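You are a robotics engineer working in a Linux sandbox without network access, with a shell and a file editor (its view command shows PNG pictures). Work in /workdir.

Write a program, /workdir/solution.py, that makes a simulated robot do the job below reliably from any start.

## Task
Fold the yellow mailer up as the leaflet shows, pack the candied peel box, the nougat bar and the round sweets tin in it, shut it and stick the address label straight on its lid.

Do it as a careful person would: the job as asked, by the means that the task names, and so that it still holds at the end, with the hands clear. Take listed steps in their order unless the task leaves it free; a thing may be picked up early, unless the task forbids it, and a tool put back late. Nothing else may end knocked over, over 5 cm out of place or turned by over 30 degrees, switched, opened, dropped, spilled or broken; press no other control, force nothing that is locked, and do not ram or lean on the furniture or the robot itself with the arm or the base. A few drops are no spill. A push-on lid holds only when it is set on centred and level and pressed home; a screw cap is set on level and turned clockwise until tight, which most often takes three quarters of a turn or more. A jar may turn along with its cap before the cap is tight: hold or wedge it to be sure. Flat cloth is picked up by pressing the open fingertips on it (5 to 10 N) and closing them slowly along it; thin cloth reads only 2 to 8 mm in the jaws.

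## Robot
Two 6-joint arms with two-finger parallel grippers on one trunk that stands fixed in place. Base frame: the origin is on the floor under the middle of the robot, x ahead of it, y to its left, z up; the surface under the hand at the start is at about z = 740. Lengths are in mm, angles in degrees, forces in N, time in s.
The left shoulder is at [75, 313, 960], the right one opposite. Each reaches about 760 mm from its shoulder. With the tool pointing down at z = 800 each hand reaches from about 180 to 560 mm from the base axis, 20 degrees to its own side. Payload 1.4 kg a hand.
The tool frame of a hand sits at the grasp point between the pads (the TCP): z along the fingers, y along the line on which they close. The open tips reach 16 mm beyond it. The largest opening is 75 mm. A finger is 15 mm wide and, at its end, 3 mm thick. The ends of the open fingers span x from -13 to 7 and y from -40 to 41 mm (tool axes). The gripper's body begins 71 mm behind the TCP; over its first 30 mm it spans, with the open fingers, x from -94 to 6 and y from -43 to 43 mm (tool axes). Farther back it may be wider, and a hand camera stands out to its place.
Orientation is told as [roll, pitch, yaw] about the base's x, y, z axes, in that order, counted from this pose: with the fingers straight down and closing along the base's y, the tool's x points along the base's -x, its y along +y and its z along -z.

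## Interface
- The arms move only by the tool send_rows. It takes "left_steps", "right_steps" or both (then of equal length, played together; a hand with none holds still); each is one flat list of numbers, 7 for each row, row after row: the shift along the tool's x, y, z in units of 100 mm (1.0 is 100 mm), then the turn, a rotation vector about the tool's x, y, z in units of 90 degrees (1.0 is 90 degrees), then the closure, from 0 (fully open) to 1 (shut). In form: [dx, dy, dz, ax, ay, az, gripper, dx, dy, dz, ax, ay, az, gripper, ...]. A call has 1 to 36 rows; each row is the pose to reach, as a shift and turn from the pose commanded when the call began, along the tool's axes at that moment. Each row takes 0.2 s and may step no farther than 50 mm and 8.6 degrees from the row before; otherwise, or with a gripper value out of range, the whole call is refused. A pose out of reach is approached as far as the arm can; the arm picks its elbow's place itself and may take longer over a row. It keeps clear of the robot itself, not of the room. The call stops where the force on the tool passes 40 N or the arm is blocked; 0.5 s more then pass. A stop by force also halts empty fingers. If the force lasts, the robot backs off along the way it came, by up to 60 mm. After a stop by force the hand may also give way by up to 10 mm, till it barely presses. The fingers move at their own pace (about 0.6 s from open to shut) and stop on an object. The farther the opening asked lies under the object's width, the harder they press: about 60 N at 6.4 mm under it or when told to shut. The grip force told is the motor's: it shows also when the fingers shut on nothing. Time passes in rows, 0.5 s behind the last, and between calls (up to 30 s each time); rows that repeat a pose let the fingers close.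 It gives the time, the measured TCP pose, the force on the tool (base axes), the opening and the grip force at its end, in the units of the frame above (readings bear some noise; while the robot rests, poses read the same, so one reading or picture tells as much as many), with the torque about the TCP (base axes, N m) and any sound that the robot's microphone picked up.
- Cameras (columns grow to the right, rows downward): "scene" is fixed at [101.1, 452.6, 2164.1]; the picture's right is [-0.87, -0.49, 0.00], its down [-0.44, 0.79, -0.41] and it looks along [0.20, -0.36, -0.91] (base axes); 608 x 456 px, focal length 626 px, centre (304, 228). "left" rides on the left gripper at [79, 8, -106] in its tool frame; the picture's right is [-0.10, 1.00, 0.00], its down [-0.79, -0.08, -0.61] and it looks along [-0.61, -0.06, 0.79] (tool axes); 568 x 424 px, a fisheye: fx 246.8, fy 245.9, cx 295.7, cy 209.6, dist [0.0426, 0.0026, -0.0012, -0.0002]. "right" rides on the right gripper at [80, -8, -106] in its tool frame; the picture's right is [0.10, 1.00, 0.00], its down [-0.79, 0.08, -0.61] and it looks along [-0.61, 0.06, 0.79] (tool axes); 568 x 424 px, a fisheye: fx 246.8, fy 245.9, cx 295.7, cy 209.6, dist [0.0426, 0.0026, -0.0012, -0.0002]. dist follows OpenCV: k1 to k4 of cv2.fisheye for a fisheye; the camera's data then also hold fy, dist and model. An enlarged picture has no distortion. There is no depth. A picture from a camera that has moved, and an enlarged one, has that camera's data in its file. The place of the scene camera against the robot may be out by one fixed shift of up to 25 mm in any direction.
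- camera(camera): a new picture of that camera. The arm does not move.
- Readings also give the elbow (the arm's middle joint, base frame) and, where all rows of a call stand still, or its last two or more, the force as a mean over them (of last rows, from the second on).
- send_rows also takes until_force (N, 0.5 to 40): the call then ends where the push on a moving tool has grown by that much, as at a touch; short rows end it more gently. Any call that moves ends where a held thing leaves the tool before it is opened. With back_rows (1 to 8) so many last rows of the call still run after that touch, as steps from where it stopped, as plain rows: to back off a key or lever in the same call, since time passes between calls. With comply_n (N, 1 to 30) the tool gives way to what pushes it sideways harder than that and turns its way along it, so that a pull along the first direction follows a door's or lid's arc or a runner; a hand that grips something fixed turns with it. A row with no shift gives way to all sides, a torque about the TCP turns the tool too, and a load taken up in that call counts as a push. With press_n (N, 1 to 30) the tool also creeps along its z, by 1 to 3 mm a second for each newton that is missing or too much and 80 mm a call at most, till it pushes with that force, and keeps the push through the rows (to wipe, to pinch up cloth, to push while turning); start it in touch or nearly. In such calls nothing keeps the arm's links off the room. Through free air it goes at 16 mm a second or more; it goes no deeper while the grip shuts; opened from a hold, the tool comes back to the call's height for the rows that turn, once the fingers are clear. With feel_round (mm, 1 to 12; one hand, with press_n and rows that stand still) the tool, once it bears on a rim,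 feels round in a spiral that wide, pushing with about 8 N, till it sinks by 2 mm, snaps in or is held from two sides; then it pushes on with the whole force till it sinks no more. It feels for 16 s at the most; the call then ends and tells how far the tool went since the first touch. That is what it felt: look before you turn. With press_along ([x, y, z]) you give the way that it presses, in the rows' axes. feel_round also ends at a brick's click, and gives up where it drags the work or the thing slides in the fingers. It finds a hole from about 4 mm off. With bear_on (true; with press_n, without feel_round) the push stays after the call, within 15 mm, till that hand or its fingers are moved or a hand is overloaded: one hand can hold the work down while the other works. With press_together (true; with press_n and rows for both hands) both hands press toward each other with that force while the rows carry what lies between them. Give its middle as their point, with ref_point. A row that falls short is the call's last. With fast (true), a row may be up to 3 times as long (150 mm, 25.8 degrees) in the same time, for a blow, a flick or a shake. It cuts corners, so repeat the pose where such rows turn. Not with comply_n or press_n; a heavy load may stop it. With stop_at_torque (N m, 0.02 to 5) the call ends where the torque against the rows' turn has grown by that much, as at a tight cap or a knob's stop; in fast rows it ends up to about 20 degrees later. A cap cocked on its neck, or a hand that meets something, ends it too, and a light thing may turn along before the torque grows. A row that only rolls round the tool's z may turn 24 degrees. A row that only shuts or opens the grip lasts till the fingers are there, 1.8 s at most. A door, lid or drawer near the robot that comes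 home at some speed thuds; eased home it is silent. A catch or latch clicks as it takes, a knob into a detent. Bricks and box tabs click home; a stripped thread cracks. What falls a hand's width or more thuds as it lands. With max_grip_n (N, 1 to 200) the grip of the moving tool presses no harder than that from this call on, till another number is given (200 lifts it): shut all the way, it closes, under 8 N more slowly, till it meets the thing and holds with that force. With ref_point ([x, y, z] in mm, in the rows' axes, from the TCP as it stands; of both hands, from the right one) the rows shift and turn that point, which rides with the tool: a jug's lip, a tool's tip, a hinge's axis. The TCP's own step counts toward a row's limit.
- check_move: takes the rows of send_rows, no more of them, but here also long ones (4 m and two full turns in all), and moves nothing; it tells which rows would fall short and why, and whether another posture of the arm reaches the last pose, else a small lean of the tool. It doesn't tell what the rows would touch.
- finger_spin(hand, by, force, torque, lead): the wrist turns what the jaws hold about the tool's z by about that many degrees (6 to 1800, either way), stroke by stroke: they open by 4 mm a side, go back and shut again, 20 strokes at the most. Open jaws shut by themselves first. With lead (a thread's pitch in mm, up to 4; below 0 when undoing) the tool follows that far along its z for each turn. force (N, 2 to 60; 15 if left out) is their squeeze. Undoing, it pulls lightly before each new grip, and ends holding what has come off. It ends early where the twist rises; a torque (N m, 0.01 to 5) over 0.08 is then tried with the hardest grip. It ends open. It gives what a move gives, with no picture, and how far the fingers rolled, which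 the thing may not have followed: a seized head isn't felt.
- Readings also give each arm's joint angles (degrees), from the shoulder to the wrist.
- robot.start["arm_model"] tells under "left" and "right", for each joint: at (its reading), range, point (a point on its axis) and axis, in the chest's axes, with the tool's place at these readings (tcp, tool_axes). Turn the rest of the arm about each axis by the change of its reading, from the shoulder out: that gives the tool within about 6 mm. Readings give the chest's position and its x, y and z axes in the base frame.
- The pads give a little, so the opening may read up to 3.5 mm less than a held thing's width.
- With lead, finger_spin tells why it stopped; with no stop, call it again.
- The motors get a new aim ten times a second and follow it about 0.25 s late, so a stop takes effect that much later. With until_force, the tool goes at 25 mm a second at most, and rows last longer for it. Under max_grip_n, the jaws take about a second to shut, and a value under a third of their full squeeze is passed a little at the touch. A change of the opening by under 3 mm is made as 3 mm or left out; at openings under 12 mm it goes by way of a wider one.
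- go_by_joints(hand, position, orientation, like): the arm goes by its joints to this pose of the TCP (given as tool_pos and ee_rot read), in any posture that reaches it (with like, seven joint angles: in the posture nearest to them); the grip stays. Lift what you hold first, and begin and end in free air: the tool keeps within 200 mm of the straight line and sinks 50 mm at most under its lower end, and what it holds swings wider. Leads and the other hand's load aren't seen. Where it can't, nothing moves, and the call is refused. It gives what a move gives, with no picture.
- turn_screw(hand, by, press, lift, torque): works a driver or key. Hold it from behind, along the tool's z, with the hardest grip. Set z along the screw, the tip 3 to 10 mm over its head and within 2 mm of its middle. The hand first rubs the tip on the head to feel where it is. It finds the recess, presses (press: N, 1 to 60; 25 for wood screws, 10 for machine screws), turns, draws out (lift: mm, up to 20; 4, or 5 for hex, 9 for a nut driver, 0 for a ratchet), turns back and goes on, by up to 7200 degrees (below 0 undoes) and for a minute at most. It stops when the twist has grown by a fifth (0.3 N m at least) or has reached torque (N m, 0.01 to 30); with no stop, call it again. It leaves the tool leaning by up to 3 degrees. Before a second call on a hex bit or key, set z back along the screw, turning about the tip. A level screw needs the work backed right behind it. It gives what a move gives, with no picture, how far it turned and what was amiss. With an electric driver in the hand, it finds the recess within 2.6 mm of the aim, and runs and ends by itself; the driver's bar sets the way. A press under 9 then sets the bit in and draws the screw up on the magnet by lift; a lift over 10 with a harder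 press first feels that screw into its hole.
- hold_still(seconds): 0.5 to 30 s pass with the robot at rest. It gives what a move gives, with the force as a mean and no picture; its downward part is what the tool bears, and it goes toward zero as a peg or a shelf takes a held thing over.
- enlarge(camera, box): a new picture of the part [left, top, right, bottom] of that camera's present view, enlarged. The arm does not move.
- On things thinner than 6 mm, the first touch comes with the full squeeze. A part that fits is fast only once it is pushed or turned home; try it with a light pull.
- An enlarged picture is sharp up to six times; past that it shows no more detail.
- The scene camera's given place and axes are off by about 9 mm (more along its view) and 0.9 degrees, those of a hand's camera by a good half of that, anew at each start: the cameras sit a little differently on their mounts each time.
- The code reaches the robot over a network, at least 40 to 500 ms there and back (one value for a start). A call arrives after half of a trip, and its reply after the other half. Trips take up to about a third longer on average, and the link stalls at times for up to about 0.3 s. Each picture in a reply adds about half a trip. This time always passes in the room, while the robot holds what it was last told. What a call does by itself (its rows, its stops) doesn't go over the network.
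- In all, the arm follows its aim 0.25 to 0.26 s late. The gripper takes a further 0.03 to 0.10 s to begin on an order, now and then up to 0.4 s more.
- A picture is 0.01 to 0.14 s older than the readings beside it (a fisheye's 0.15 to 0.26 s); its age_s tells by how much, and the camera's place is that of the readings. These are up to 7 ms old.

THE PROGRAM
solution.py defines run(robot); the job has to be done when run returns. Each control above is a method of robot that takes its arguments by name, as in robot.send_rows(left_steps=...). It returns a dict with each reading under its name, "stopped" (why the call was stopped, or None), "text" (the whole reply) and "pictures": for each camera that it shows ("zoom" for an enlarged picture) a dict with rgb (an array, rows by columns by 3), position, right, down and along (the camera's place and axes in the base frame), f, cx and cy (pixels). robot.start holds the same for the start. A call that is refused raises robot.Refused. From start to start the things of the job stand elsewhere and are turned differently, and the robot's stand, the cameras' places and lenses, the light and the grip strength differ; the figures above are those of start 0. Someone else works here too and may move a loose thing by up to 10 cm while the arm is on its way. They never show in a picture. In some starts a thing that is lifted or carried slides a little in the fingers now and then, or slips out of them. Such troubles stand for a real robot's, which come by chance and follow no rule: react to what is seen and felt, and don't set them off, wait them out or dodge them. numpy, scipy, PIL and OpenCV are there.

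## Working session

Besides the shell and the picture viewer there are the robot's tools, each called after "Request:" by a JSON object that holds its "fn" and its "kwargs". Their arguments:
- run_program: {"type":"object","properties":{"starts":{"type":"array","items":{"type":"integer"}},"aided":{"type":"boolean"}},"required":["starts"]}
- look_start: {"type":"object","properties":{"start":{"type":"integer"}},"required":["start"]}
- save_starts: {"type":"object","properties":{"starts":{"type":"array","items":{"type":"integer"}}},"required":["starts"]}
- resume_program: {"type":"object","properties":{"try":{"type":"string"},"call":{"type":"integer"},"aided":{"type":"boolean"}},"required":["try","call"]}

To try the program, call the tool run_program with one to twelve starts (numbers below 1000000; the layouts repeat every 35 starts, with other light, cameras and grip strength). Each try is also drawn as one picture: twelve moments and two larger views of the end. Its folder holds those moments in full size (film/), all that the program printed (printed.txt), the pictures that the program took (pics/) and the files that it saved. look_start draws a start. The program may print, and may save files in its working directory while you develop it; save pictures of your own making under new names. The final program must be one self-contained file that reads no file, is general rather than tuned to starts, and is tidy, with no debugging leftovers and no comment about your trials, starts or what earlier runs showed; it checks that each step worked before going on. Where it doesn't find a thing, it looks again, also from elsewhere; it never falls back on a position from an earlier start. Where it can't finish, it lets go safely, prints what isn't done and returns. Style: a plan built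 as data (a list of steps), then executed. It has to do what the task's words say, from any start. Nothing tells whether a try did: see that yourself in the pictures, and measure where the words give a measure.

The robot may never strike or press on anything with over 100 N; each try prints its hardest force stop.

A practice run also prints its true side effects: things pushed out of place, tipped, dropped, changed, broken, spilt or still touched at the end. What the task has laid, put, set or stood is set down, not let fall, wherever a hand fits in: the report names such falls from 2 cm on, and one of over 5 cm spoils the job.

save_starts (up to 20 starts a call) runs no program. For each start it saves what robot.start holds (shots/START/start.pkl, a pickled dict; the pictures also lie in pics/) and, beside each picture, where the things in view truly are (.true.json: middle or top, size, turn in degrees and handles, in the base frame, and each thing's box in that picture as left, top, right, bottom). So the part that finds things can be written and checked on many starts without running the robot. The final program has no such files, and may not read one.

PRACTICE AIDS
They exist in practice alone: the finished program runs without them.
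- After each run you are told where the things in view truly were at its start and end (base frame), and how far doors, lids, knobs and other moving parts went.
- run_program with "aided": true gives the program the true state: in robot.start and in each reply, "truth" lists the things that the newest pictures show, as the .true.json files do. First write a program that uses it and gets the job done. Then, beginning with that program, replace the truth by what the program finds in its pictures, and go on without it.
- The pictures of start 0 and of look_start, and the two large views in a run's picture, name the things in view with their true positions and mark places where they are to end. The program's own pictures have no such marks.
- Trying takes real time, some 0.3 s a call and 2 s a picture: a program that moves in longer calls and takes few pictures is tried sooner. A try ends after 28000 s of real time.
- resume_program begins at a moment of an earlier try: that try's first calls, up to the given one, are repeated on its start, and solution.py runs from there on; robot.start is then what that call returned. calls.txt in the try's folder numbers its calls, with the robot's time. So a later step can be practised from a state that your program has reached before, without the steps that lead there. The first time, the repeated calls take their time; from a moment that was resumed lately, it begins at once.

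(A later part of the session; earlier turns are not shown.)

```bash
cd /workdir; ls; ls dev; wc -l dev/*.py
```

```text
dev
lg.sh
pics
runs
shots
solution.py
start0
__pycache__
base.py
ctl.py
dry.py
drysol.py
fake.py
fold.py
geo.py
goods.py
harness.py
kin.py
label.py
lid.py
mailer.py
offl.py
plan.py
show.py
stats.py
things.py
vis.py
   25 dev/base.py
  367 dev/ctl.py
   50 dev/dry.py
   13 dev/drysol.py
   31 dev/fake.py
  295 dev/fold.py
   41 dev/geo.py
    2 dev/goods.py
   85 dev/harness.py
   87 dev/kin.py
   56 dev/label.py
  154 dev/lid.py
  165 dev/mailer.py
   14 dev/offl.py
   77 dev/plan.py
   14 dev/show.py
    9 dev/stats.py
  117 dev/things.py
  154 dev/vis.py
 1756 total
```

```bash
cd /workdir; cat dev/kin.py dev/vis.py
```

```text
import numpy as np, cv2
from scipy.spatial.transform import Rotation as Rot
from scipy.optimize import least_squares

DOWN = np.diag([-1., 1., -1.])
SIDE = {'left': -1, 'right': 1}
LIMITS = np.array([[-148, 173], [-88, 118], [2, 175], [-88, 88], [2, 178], [-118, 118]], float)


def rot(axis, degrees):
    axis = np.asarray(axis, float)
    return Rot.from_rotvec(axis / np.linalg.norm(axis) * degrees, degrees=True).as_matrix()


def rpy2R(rpy):
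    return Rot.from_euler('xyz', rpy, degrees=True).as_matrix() @ DOWN


def R2rpy(R):
    return Rot.from_matrix(R @ DOWN).as_euler('xyz', degrees=True)


def rigid(R=np.eye(3), p=(0, 0, 0)):
    T = np.eye(4)
    T[:3, :3], T[:3, 3] = R, p
    return T


def twist(x):
    """Rigid motion from a shift (mm) and a rotation vector (degrees)."""
    return rigid(Rot.from_rotvec(np.radians(x[3:6])).as_matrix(), x[:3])


def untwist(T):
    return np.r_[T[:3, 3], Rot.from_matrix(T[:3, :3]).as_rotvec(degrees=True)]


def apply(T, X):
    return np.asarray(X, float) @ T[:3, :3].T + T[:3, 3]


inv = np.linalg.inv


def arm_frames(hand, q):
    """Points and axes of the six joints, and the tool's pose, in the base frame."""
    s = SIDE[hand]
    points = np.array([[60, 0, 0], [80, 0, 0], [80, 0, 264], [20, 0, 509], [20, 0, 583], [20, 0, 583.]]) + [0, -300 * s, 960]
    axes = np.array([[0, 0, s], [0, 1, 0], [0, 1, 0], [0, 1, 0], [s, 0, 0], [0, 1, 0.]])
    T, P, A = np.eye(4), [], []
    for p, a, angle in zip(points, axes, np.radians(q)):
        P.append(apply(T, p))
        A.append(T[:3, :3] @ a)
        R = cv2.Rodrigues(a * angle)[0]
        T = T @ rigid(R, p - R @ p)
    tool = rigid(np.array([[1, 0, 0], [0, 0, s], [0, -s, 0.]]), [64, -133.7 * s, 1543])
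    return np.array(P), np.array(A), T @ tool


def arm_joints(hand, T):
    """Joint angles of the elbow-up posture for a tool pose, or None where the arm is too short."""
    s = SIDE[hand]
    wrist = apply(T, [-44, 0, -166.3]) - [60, -300 * s, 960]
    heading = np.arctan2(wrist[1], wrist[0])
    out, across = np.array([np.cos(heading), np.sin(heading), 0]), np.array([-np.sin(heading), np.cos(heading), 0])
    z = T[:3, 2]
    pitch = np.arctan2(z @ out, z[2])
    if pitch < -0.5:
        pitch += 2 * np.pi
    q5 = np.arccos(np.clip(s * (z @ across), -1, 1))
    r, h = wrist @ out - 20 - 74 * np.sin(pitch), wrist[2] - 74 * np.cos(pitch)
    upper, fore, crank = 264., np.hypot(245, 60), np.arctan2(60, 245)
    c = (r * r + h * h - upper ** 2 - fore ** 2) / (2 * upper * fore)
    if abs(c) > 1:
        return None
    bend = np.arccos(c)
    q2 = np.arctan2(r, h) - np.arctan2(fore * np.sin(bend), upper + fore * np.cos(bend))
    q3 = bend + crank
    q = np.degrees([s * heading, q2, q3, pitch - q2 - q3, q5, 0])
    R = arm_frames(hand, q)[2][:3, :3].T @ T[:3, :3]
    q[5] = s * np.degrees(np.arctan2(R[1, 0], R[0, 0]))
    return q


def joint_margin(hand, T):
    q = arm_joints(hand, T)
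    return -99. if q is None else float(np.min(np.minimum(q - LIMITS[:, 0], LIMITS[:, 1] - q)))
from kin import *

CARD = 2.7          # thickness of the card


class View:
    """A picture with its camera; `pose` takes camera axes (right, down, along) to the base frame."""

    def __init__(self, picture):
        self.rgb = picture['rgb']
        R = Rot.from_matrix(np.array([picture['right'], picture['down'], picture['along']]).T).as_matrix()
        self.told = rigid(R, picture['position'])
        self.pose = self.told.copy()
        self.f = np.array([picture['f'], picture.get('fy', picture['f'])])
        self.centre = np.array([picture['cx'], picture['cy']]) - 0.5
        self.dist = picture.get('dist')
        smooth = cv2.GaussianBlur(self.rgb.astype(np.float32), (0, 0), 0.7)
        r, g, b = smooth[..., 0], smooth[..., 1], smooth[..., 2]
        self.bright = np.maximum(r, g)
        self.yellow = (g - b) / (r + g + b + 30) * 3

    def project(self, X, pose=None):
        pose = self.pose if pose is None else pose
        c = (np.asarray(X, float) - pose[:3, 3]) @ pose[:3, :3]
        if self.dist is None:
            return c[..., :2] / c[..., 2:] * self.f + self.centre
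        r = np.hypot(c[..., 0], c[..., 1]) + 1e-9
        t = np.minimum(np.arctan2(r, c[..., 2]), 1.6)
        k = self.dist
        d = t * (1 + t ** 2 * (k[0] + t ** 2 * (k[1] + t ** 2 * (k[2] + t ** 2 * k[3]))))
        return c[..., :2] * (d / r)[..., None] * self.f + self.centre

    def sample(self, image, px, outside=0):
        px = np.asarray(px, np.float32)
        flat = px.reshape(px.shape[0], -1, 2)
        out = cv2.remap(image, flat[..., 0], flat[..., 1], cv2.INTER_LINEAR, borderValue=outside)
        return out.reshape(px.shape[:-1] + image.shape[2:])


HALF = [(0, -115.5), (7.5, -118.5), (11, -126.3), (84.9, -126.3), (84.9, -124.5), (109.5, -122.5), (134.4, -108.5), (134.4, -60.5),
        (130.5, -56.5), (86, -56.5), (86, -54.5), (93, -54.8), (161.3, -54.8), (161.3, -51), (237.9, -48), (237.9, 48), (161.3, 51),
        (161.3, 54.8), (93, 54.8), (86, 54.5), (86, 56.5), (130.5, 56.5), (134.4, 60.5), (134.4, 108.5), (109.5, 122.8), (84.9, 124.5), (84.9, 126.8),
        (76.6, 126.8), (76.6, 129), (88, 130.5), (99, 135), (110, 142), (125, 156), (140, 173), (140, 201.5), (76.6, 223.5), (76.6, 229.6),
        (71.8, 229.6), (71.8, 274), (70, 284), (65.5, 290.5), (58, 294.8), (49, 296), (0, 296)]
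OUTLINE = np.array(HALF + [(-u, v) for u, v in HALF[-2:0:-1]])


def edge_samples(polygon, step=5., shortest=10.):
    """Points along a counter-clockwise polygon's longer sides, with their outward normals."""
    points, normals, ids = [], [], []
    for i, (a, b) in enumerate(zip(polygon, np.roll(polygon, -1, 0))):
        length = np.linalg.norm(b - a)
        if length >= shortest:
            d = (b - a) / length
            for t in np.linspace(3, length - 3, int(length / step)):
                points.append(a + t * d)
                normals.append([d[1], -d[0]])
                ids.append(i)
    return np.array(points), np.array(normals), np.array(ids)


def blank_samples():
    p, n, ids = edge_samples(OUTLINE)
    slit = (np.abs(np.abs(p[:, 1]) - 55.5) < 3) & (np.abs(p[:, 0]) < 138)
    tab = (np.abs(p[:, 0]) > 237) & (np.abs(np.abs(p[:, 1]) - 28) < 13)
    keep = ~slit & ~tab
    return np.c_[p[keep], np.full(keep.sum(), CARD)], np.c_[n[keep], np.zeros(keep.sum())], ids[keep]


def find_edges(view, pose, X, N, reach):
    """Where yellow ends near each model point: pixels, image normals and which were found."""
    px = view.project(X, pose)
    along = view.project(X + np.cross([0, 0, 1.], N), pose) - px
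    n = np.c_[along[:, 1], -along[:, 0]]
    n /= np.linalg.norm(n, axis=1, keepdims=True) + 1e-9
    n *= np.sign(np.sum(n * (view.project(X + N, pose) - px), 1, keepdims=True))
    ts = np.arange(-reach - 3, reach + 3.01, 0.5)
    line = px[:, None] + ts[None, :, None] * n[:, None]
    y, v = view.sample(view.yellow, line), view.sample(view.bright, line)
    drop = (y[:, 4:-8] - y[:, 8:-4]) * (np.minimum(v[:, :-12], v[:, 12:]) > 0.45 * v[:, :-12].clip(90))
    k = np.argmax(drop, 1).clip(1, drop.shape[1] - 2)
    i = np.arange(len(k))
    a, b, c = drop[i, k - 1], drop[i, k], drop[i, k + 1]
    t = ts[k + 6] + 0.5 * np.clip((a - c) / (2 * np.minimum(a - 2 * b + c, -1e-6)), -1, 1)
    return px + t[:, None] * n, n, (b > 0.1) & (b >= np.maximum(a, c))


def fit_camera(view, T, reaches=(20, 10, 5, 3, 2)):
    """Camera pose that lays the flat blank at T over its picture."""
    X, N, _ = blank_samples()
    X, N = apply(T, X), N @ T[:3, :3].T
    pose = view.pose
    for reach in reaches:
        px, n, ok = find_edges(view, pose, X, N, reach)
        def errors(x):
            return np.r_[np.sum((view.project(X[ok], pose @ twist(x)) - px[ok]) * n[ok], 1), x * 0.003]
        fit = least_squares(errors, np.zeros(6), loss='cauchy', f_scale=reach / 5, x_scale=[1, 1, 1, .2, .2, .2])
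        pose = pose @ twist(fit.x)
    return pose, fit.fun[:-6], ok


TABLE = 740.


def flat_pose(x, y, yaw, z=TABLE):
    return rigid(rot([0, 0, 1], yaw), [x, y, z])


def top_view(view, image, T, half, step):
    """The picture as seen from straight above on the plane z = 0 of T; rows run along v, columns along u."""
    uu, vv = np.meshgrid(np.arange(-half[0], half[0] + 1e-6, step), np.arange(-half[1], half[1] + 1e-6, step))
    return view.sample(image, view.project(apply(T, np.stack([uu, vv, 0 * uu], -1))))


def find_blank(view):
    """Pose of the flat blank by its outline, and how well it matches (0 to 1)."""
    step, half, size = 5., 650, 330
    field = top_view(view, view.yellow * (view.bright > 60), flat_pose(400, 0, 0, TABLE + CARD), (half, half), step)
    field = np.clip(field, np.percentile(field[field > 0], 60), None).astype(np.float32)
    best = (-1, None)
    for yaw in range(0, 360, 3):
        shape = np.zeros((int(2 * size / step) + 1,) * 2, np.float32)
        corners = (OUTLINE @ rot([0, 0, 1], yaw)[:2, :2].T + size) / step
        cv2.fillPoly(shape, [np.round(corners * 16).astype(np.int32)], 1, shift=4)
        rim = cv2.dilate(shape, np.ones((11, 11))) - shape
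        score = cv2.matchTemplate(field, shape / shape.sum() - rim / rim.sum(), cv2.TM_CCORR)
        _, top, _, (i, j) = cv2.minMaxLoc(score)
        if top > best[0]:
            best = (top, flat_pose(400 - half + size + i * step, -half + size + j * step, yaw))
    return best[1], best[0]


def fingertips(view, tool, width):
    """The two fingertips in a hand camera's picture: model points (tool axes) and their pixels."""
    tips = np.array([[6, s * (width / 2 + 1), 16] for s in (-1, 1)])
    guess = view.project(apply(tool, tips))
    up = np.array([guess[1, 1] - guess[0, 1], guess[0, 0] - guess[1, 0]])
    up /= np.linalg.norm(up)
    dark = (view.bright < 0.42 * np.percentile(view.bright, 75)).astype(np.uint8)
    core = cv2.morphologyEx(dark, cv2.MORPH_OPEN, np.ones((7, 7)))
    count, labels = cv2.connectedComponents(core)
    found = []
    for tip, px in zip(tips, guess):
        i, j = np.round(view.project(apply(tool, tip + [-8, 0, -22]))).astype(int)
        near = labels[max(j - 40, 0):j + 40, max(i - 60, 0):i + 60]
        if not near.any():
            return None
        finger = (labels == np.bincount(near[near > 0]).argmax()).astype(np.uint8)
        pts = np.argwhere(cv2.dilate(finger, np.ones((5, 5))) & dark)[:, ::-1].astype(float)
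        height = pts @ up
        end = pts[height > height.max() - 3].mean(0)
        found.append(end + up * (height.max() - end @ up))
    found = np.array(found)
    return (tips, found) if np.abs(found - guess).max() < 70 else None
```

```bash
cd /workdir; cat dev/ctl.py
```

```text
from vis import *
import re
from collections import namedtuple

HANDS = ('left', 'right')
STIFFNESS = np.radians([80, 80, 80, 10, 10, 10.])      # N m a degree
FRICTION = np.array([0.3, 1.0, 0.65, 0.75, 0.6, 0.55])    # degrees by which each joint trails its order


OPEN = 75.
Way = namedtuple('Way', 'pose force gap', defaults=((0, 0, 0), None))     # where to be, how to push there, the jaws' opening


class Trouble(Exception):
    """A step that can't be carried on."""


def gravity(hand, q):
    """Torque (N m) that the arm's own weight puts on each joint."""
    P, A, T = arm_frames(hand, q)
    masses = [(1.4, (P[1] + P[2]) / 2, 1), (1.0, (P[2] + P[3]) / 2, 2), (0.4, (P[3] + P[4]) / 2, 3), (0.35, P[4], 4),
              (0.65, apply(T, [-35, 0, -95]), 5)]
    return np.array([sum(9.81e-3 * m * ((c - P[j])[0] * A[j, 1] - (c - P[j])[1] * A[j, 0]) for m, c, k in masses if k >= j)
                     for j in range(6)])


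def between(A, B, t):
    d = untwist(inv(A) @ B)
    return A @ twist(d * t)


def distance(A, B):
    d = untwist(inv(A) @ B)
    return np.linalg.norm(d[:3]), np.linalg.norm(d[3:])


TIP = np.array([0, 0, 16.])
BULK = np.array([(87, 0, -117, 26), (-44, 0, -166, 55), (-44, 0, -110, 32), *[(x, y, -64, 10) for x in (-90, 0) for y in (-55, 55)]])   # balls round a hand
DECK = np.array([(40, 0, 872), (120, 410, 22)])       # its middle and half its size


def hand_balls(gap):
    """Balls that stand for a hand with this opening, all but its fingertips."""
    edges = [(x, side * (gap + thick) / 2, z, thick / 2) for side in (-1, 1)
             for x, z, thick in ((2, -12, 8), (-31, -12, 8), (-1, -32, 15), (-52, -34, 15), (-5, -52, 25), (-45, -56, 25), (-85, -58, 25))]
    return np.vstack([BULK, edges])


def clearance(T, gap, frame, low, high):
    """How far a hand at this pose keeps from a block with these corners in that frame."""
    balls = hand_balls(gap)
    at = apply(inv(frame) @ T, balls[:, :3])
    return float(np.min(np.linalg.norm(np.maximum(np.maximum(low - at, at - high), 0), axis=1) - balls[:, 3]))


class Arm:
    """One arm: what it reads, where its tool truly is, and what it was last told."""

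    def __init__(self, hand, reply):
        self.hand = hand
        self.offset, self.flex, self.play = np.zeros(6), np.array([0, .1, .1, .8, .8, 0]), 0.25
        self.mount = np.eye(4)
        self.heading = np.zeros(6)
        self.slack, self.q = 0., None
        self.read(reply)
        self.force, self.gap, self.point = np.zeros(3), OPEN, TIP
        self.restart()

    def read(self, reply):
        self.reading = rigid(rpy2R(reply[self.hand + '_ee_rot']), reply[self.hand + '_tool_pos'])
        self.width = reply[self.hand + '_grip_width']
        q = np.delete(reply[self.hand + '_joint angles'], 2)
        fine = arm_joints(self.hand, self.reading)
        q = fine if fine is not None and np.abs(fine - q).max() < 0.3 else q
        if self.q is not None:
            self.slack = float(np.clip(self.slack + (q[0] - self.q[0]) / 0.25, -1, 1))
        self.q = q

    def restart(self):
        """After a call that was cut short, the motors aim at where the arm stands."""
        self.force, self.heading = np.zeros(3), np.zeros(6)
        self.told, self.goal = self.reading.copy(), self.pose
        self.ordered = self.aimed = self.q.copy()

    def error(self, q, slack):
        """True joint angles less the read ones, in free air."""
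        return self.offset + self.flex * gravity(self.hand, q) - np.eye(6)[0] * self.play * slack

    def torque(self, q, force):
        """What each joint has to give (N m) for this push of the tool."""
        P, A, T = arm_frames(self.hand, q)
        return np.sum(np.cross(apply(T, self.point) - P, force) * A, 1) * 1e-3

    @property
    def softness(self):
        """How far the tool gives to a push, in mm a newton."""
        levers = np.array([self.torque(self.q, way) for way in np.eye(3)])
        return np.radians(levers * (1 / STIFFNESS + self.flex)) @ levers.T * 1e3

    @property
    def pose(self):
        return arm_frames(self.hand, self.q + self.error(self.q, self.slack) - self.flex * self.torque(self.q, self.force))[2]

    @property
    def tip(self):
        return apply(self.pose, TIP)

    def margin(self, T):
        """What is left at a true pose to the nearest joint limit (degrees) or to the robot's deck (mm)."""
        q = arm_joints(self.hand, T)
        if q is None:
            return -99.
        parts = np.vstack([apply(T, BULK[:, :3]), arm_frames(self.hand, q)[0][3]])
        deck = np.linalg.norm(np.maximum(np.abs(parts - DECK[0]) - DECK[1], 0), axis=1) - np.r_[BULK[:, 3], 45]
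        q = q - self.offset
        return float(min(*(np.minimum(q - LIMITS[:, 0], LIMITS[:, 1] - q) - [0, 0, 16, 0, 0, 0]), *deck))

    def orders(self, ways):
        """Poses to tell the motors, so that the tool passes these true poses and pushes with these forces."""
        out, at, heading, slack = [], self.q.copy(), self.heading.copy(), self.slack
        for T, force, _ in ways:
            true = arm_joints(self.hand, T)
            if true is None:
                raise Trouble(f'the {self.hand} arm is too short for its path')
            q = true - self.error(true, slack)
            if abs(q[0] - at[0]) > 0.3:
                slack = np.sign(q[0] - at[0])
                q = true - self.error(true, slack)
            moved = np.abs(q - at) > 0.12
            heading = np.where(moved, np.sign(q - at), heading)
            at = np.where(moved, q, at)
            give = self.torque(true, force) * (1 / STIFFNESS + self.flex)
            order = np.clip(q + heading * FRICTION + give, LIMITS[:, 0] + 4, LIMITS[:, 1] - 4)
            out.append(arm_frames(self.hand, order)[2])
        self.heading, self.aimed, self.ordered = heading, q, order
        return out


class Rig:
    """Both arms and the cameras."""

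    def __init__(self, robot):
        self.robot, self.reply = robot, robot.start
        self.arm = {h: Arm(h, robot.start) for h in HANDS}
        self.scene = View(robot.start['pictures']['scene'])
        self.clicks = 0

    def take(self, reply):
        self.reply = reply
        self.clicks += sum(line.count('click') for line in reply['text'].splitlines() if line.startswith('heard'))
        for arm in self.arm.values():
            arm.read(reply)

    def wait(self, seconds):
        self.take(self.robot.hold_still(seconds=seconds))

    def move(self, speed=150., settle=0, options=None, again=3, **paths):
        """Take the tools through waypoints (one, or a list): each a true pose, or a Way."""
        dense = {}
        for h, path in paths.items():
            arm = self.arm[h]
            ways = [Way(arm.goal, arm.force, arm.gap)]
            for way in path if isinstance(path, list) else [path]:
                way = way if isinstance(way, Way) else Way(way)
                ways.append(way._replace(force=np.array(way.force, float), gap=ways[-1].gap if way.gap is None else way.gap))
            costs = [max(d / speed, a / min(speed / 3, 32), np.linalg.norm(p.force - q.force) / 20, abs(p.gap - q.gap) / 100) / 0.2
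                     for p, q in zip(ways, ways[1:]) for d, a in [distance(p.pose, q.pose)]]
            dense[h] = (ways, np.r_[0, np.cumsum(np.maximum(costs, 1e-6))])
        count = max(int(np.ceil(marks[-1] - 1e-3)) for _, marks in dense.values()) or 1
        rows = {}
        for h, (ways, marks) in dense.items():
            rows[h] = []
            for t in np.interp(np.linspace(0, marks[-1], count + 1)[1:], marks, np.arange(len(ways))):
                k = min(int(t), len(ways) - 2)
                p, q, t = ways[k], ways[k + 1], t - k
                gap = p.gap + t * (q.gap - p.gap)
                rows[h].append(Way(between(p.pose, q.pose, t), p.force + t * (q.force - p.force), q.gap if gap < 12 else gap))
        rest = self.play(rows, settle, options or {})
        if rest and again > 0:
            blocked = 'passed its limit' in self.why
            self.move(min(speed, 100) / 2 if blocked else speed, settle, options, again - (3 if blocked else 1), **rest)
        elif rest:
            raise Trouble('a hand met something in its way')

    def play(self, rows, settle, options):
        """Send the rows; where a stop on force cuts them short, tell which are left."""
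        told = {h: self.arm[h].orders(ways) for h, ways in rows.items()}
        last, steps = {h: self.arm[h].told for h in rows}, []
        for k in range(len(next(iter(rows.values())))):
            n = max(int(max(d / 48, a / 8.3)) + 1 for d, a in (distance(last[h], told[h][k]) for h in rows))
            steps += [{h: (between(last[h], told[h][k], (i + 1) / n), rows[h][k].gap, k) for h in rows} for i in range(n)]
            last = {h: told[h][k] for h in rows}
        steps += [steps[-1]] * settle
        for h, ways in rows.items():
            self.arm[h].goal, self.arm[h].force, self.arm[h].gap = ways[-1]
        for first in range(0, len(steps), 36):
            part = steps[first:first + 36]
            self.take(self.robot.send_rows(**options, **{
                h + '_steps': [float(x) for step in part for x in (*untwist(inv(self.arm[h].told) @ step[h][0]) / [100, 100, 100, 90, 90, 90],
                                                                   np.clip(1 - step[h][1] / OPEN, 0, 1))] for h in rows}))
            for h in rows:
                self.arm[h].told = part[-1][h][0]
            short = [h for h in HANDS if self.reply['stopped'] or f'{h} hand out of reach' in self.reply['text']]
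            holding = {h: Way(a.goal, a.force) for h, a in self.arm.items() if h in short and h not in rows and a.force.any()}
            for h in short:
                self.arm[h].restart()
            why = self.reply['stopped'] or ''
            row = re.search(r'row (\d+).*(passed its limit|left the tool)', why)
            if holding:
                self.move(30, again=0, **holding)
            self.why = why
            if short:
                return row and {h: rows[h][part[max(int(row[1]) - 2, 0)][h][2]:] for h in rows}

    def trim(self, hand, gain=1.):
        """In free air and at rest: learn what the motors were truly told from where the arm has got to."""
        arm = self.arm[hand]
        arm.told = arm_frames(hand, arm.ordered + gain * (arm.q - arm.aimed))[2]

    def reach(self, speed=150., within=1.5, **paths):
        """Move through free air, and correct till the fingertips are there."""
        self.move(speed, 2, **paths)
        paths = {h: self.arm[h].goal for h in paths}
        for _ in range(3):
            misses = {h: np.linalg.norm(self.arm[h].tip - apply(T, TIP)) for h, T in paths.items()}
            if max(misses.values()) > max(within, 25):
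                raise Trouble('a hand met something in its way')
            for h in paths:
                self.trim(h)
            paths = {h: T for h, T in paths.items() if misses[h] > within or distance(self.arm[h].pose, T)[1] > max(within, 1.5)}
            if not paths:
                return
            self.move(speed, 1, **paths)

    def route(self, hand, *poses):
        """Poses on the way through these ones, with the joints turning evenly between them."""
        joints = [arm_joints(hand, T) for T in (self.arm[hand].goal, *poses)]
        if any(q is None for q in joints):
            raise Trouble(f'the {hand} arm is too short for its path')
        return [arm_frames(hand, a + (b - a) * t)[2] for a, b in zip(joints, joints[1:]) for t in np.linspace(0, 1, 9)[1:]]

    def look(self, camera, box=None):
        """A new picture, with the camera where it truly is."""
        if box is None:
            view = View(self.robot.camera(camera=camera)['pictures'][camera])
        else:
            view = View(self.robot.enlarge(camera=camera, box=[int(x) for x in box])['pictures']['zoom'])
        if camera == 'scene':
            view.pose = self.scene.pose.copy()
        else:
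            arm = self.arm[camera]
            view.pose = arm.pose @ arm.told_mount @ arm.mount
        return view

    def zoom(self, points, margin=10):
        """The scene camera's picture of the part where these points lie."""
        px = self.scene.project(points)
        height, width = self.scene.rgb.shape[:2]
        low, high = np.clip(px.min(0) - margin, 0, [width - 40, height - 40]), np.clip(px.max(0) + margin, 40, [width, height])
        return self.look('scene', [*low, *high])


def tool_pose(tip, along, straight):
    """Tool pose with the fingertips' middle at `tip`, the fingers `along`, and their straight edge (the camera's side) toward `straight`."""
    z = np.asarray(along, float) / np.linalg.norm(along)
    x = np.asarray(straight, float) - z * (np.asarray(straight, float) @ z)
    x /= np.linalg.norm(x)
    return rigid(np.array([x, np.cross(z, x), z]).T, np.asarray(tip, float) - 16 * z)


def park_pose(hand):
    return tool_pose([230, -470 * SIDE[hand], 960], [0, 0, -1], [-1, 0, 0])


def survey_poses(arm, blank):
    """Poses from which a hand's camera sees the flat blank, with the joints well spread."""
    s, poses = SIDE[arm.hand], []
    out = blank[:3, 3] - [60, -300 * s, TABLE]
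    out /= np.linalg.norm(out)
    across = np.cross([0, 0, s], out)
    for ahead, aside, height, lean, tilt, spin in [(-70, -60, 150, 0, 0, -40), (-110, 10, 90, 35, -20, -10), (-20, -70, 80, 25, 30, 50),
                                                   (20, 0, 110, 10, 0, 0), (40, 60, 90, 40, 15, 30), (-40, 80, 100, 15, -25, -45),
                                                   (-60, 20, 70, 50, 20, -20), (-30, -30, 130, 0, -10, 80)]:
        R = rot(out, -s * tilt) @ rot(np.cross(out, [0, 0, 1]), lean) @ rot([0, 0, s], spin)
        T = tool_pose(blank[:3, 3] + ahead * out + aside * across + [0, 0, height], R @ [0, 0, -1], R @ -out)
        if arm.margin(T) > 8:
            poses.append(T)
    return poses


def calibrate(rig, blank, sights, tips):
    """Fit both arms' errors, the hand cameras' mounts and the blank's pose to what the cameras saw."""
    loads = [gravity(h, q) for h, q, _, _ in sights]
    usual = np.r_[np.zeros(6), [.1, .1, .8, .8], .25, np.zeros(6)]
    spread = np.r_[np.full(6, 2.), [.08, .15, .6, .6], .1, [4, 4, 10, .7, .7, .7]]

    def unpack(x):
        for h, part in zip(HANDS, x[3:].reshape(2, -1)):
            arm, p = rig.arm[h], usual + spread * part
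            arm.offset, arm.flex, arm.play, arm.mount = p[:6], np.r_[0, p[6:10], 0], p[10], twist(p[11:])
        return blank @ twist([x[0] * 20, x[1] * 20, 0, 0, 0, x[2] * 1.5])

    def misfits(x):
        T, out = unpack(x), []
        for (h, q, slack, camera), load in zip(sights, loads):
            arm = rig.arm[h]
            model = arm_frames(h, q + arm.offset + arm.flex * load - np.eye(6)[0] * arm.play * slack)[2]
            out.append(untwist(inv(model) @ T @ camera @ inv(arm.told_mount @ arm.mount)))
        return np.array(out)

    def errors(x):
        out = [np.ravel(misfits(x) / [1.2, 1.2, 1.2, .3, .3, .3]), x]
        for h, view, points, px in tips:
            arm = rig.arm[h]
            out.append(np.ravel(view.project(points, arm.told_mount @ arm.mount) - px) / 1.)
        return np.concatenate(out)

    x = least_squares(errors, np.zeros(3 + 2 * len(usual)), loss='soft_l1', f_scale=2., max_nfev=12).x
    return unpack(x), np.linalg.norm(misfits(x)[:, :3], axis=1)


def survey(rig):
    """Find the flat blank, and use it as a target to calibrate the arms and the cameras."""
    rig.reach(220, 30, **{h: park_pose(h) for h in HANDS})
    view = rig.look('scene')
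    blank, score = find_blank(view)
    rig.scene.pose = fit_camera(view, blank, (8, 4, 2))[0]
    view = rig.zoom(apply(blank, np.c_[OUTLINE, 0 * OUTLINE[:, 0]]))
    rig.scene.pose, misfit, seen = fit_camera(view, blank, (6, 3, 2))
    sights, tips = [], []
    for h in HANDS:
        arm, closeups = rig.arm[h], []
        for T in survey_poses(arm, blank):
            rig.move(220, 4, **{h: T})
            raw = View(rig.robot.camera(camera=h)['pictures'][h])
            arm.told_mount = inv(arm.reading) @ raw.told
            pose, misfit, seen = fit_camera(raw, blank, (40, 25, 12, 6, 3, 2))
            if seen.sum() > 70 and np.median(np.abs(misfit)) < 0.7:
                sights.append((h, arm.q.copy(), arm.slack, inv(blank) @ pose))
            if len(closeups) < 3:
                closeups.append(View(rig.robot.enlarge(camera=h, box=[206, 130, 386, 260])['pictures']['zoom']))
        close = closeups[0]
        close.pose, close.bright = arm.told_mount, np.max([c.bright for c in closeups], 0)
        found = fingertips(close, np.eye(4), arm.width)
        if found:
            tips.append((h, close, *found))
        rig.trim(h)
        rig.move(220, **{h: [between(arm.goal, park_pose(h), 0.4) + rigid(np.zeros((3, 3)), [0, 0, 40]) - np.diag([0, 0, 0, 1]), park_pose(h)]})
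    placed, misfit = calibrate(rig, blank, sights, tips)
    rig.scene.pose = placed @ inv(blank) @ rig.scene.pose
    for arm in rig.arm.values():
        arm.goal = arm.pose
    rig.box = placed
    rig.debug = dict(sights=sights, tips=[(h, a, b) for h, _, a, b in tips], misfit=misfit)


def hand_pose(tip, straight, u=0., v=0., point=TIP):
    """Tool pose with its `point` at `tip` and its body leaning by these angles toward +u and +v."""
    T = tool_pose(tip, [-np.tan(np.radians(u)), -np.tan(np.radians(v)), -1], straight)
    return T @ rigid(p=TIP - np.asarray(point))


def aim(tip, side, lean, azimuth=0., roll=0., point=TIP):
    """Tool pose with its `point` at `tip`, leaning toward that side (1: +u) and from there by `azimuth` toward +v; its camera is toward
    the robot, and `roll` turns the camera up."""
    R = rot([0, 0, side], azimuth) @ rot([0, side, 0], lean) @ rot([0, 0, -side], roll)
    return tool_pose(tip, R @ [0, 0, -1], R @ [0, -1, 0]) @ rigid(p=TIP - np.asarray(point))
```

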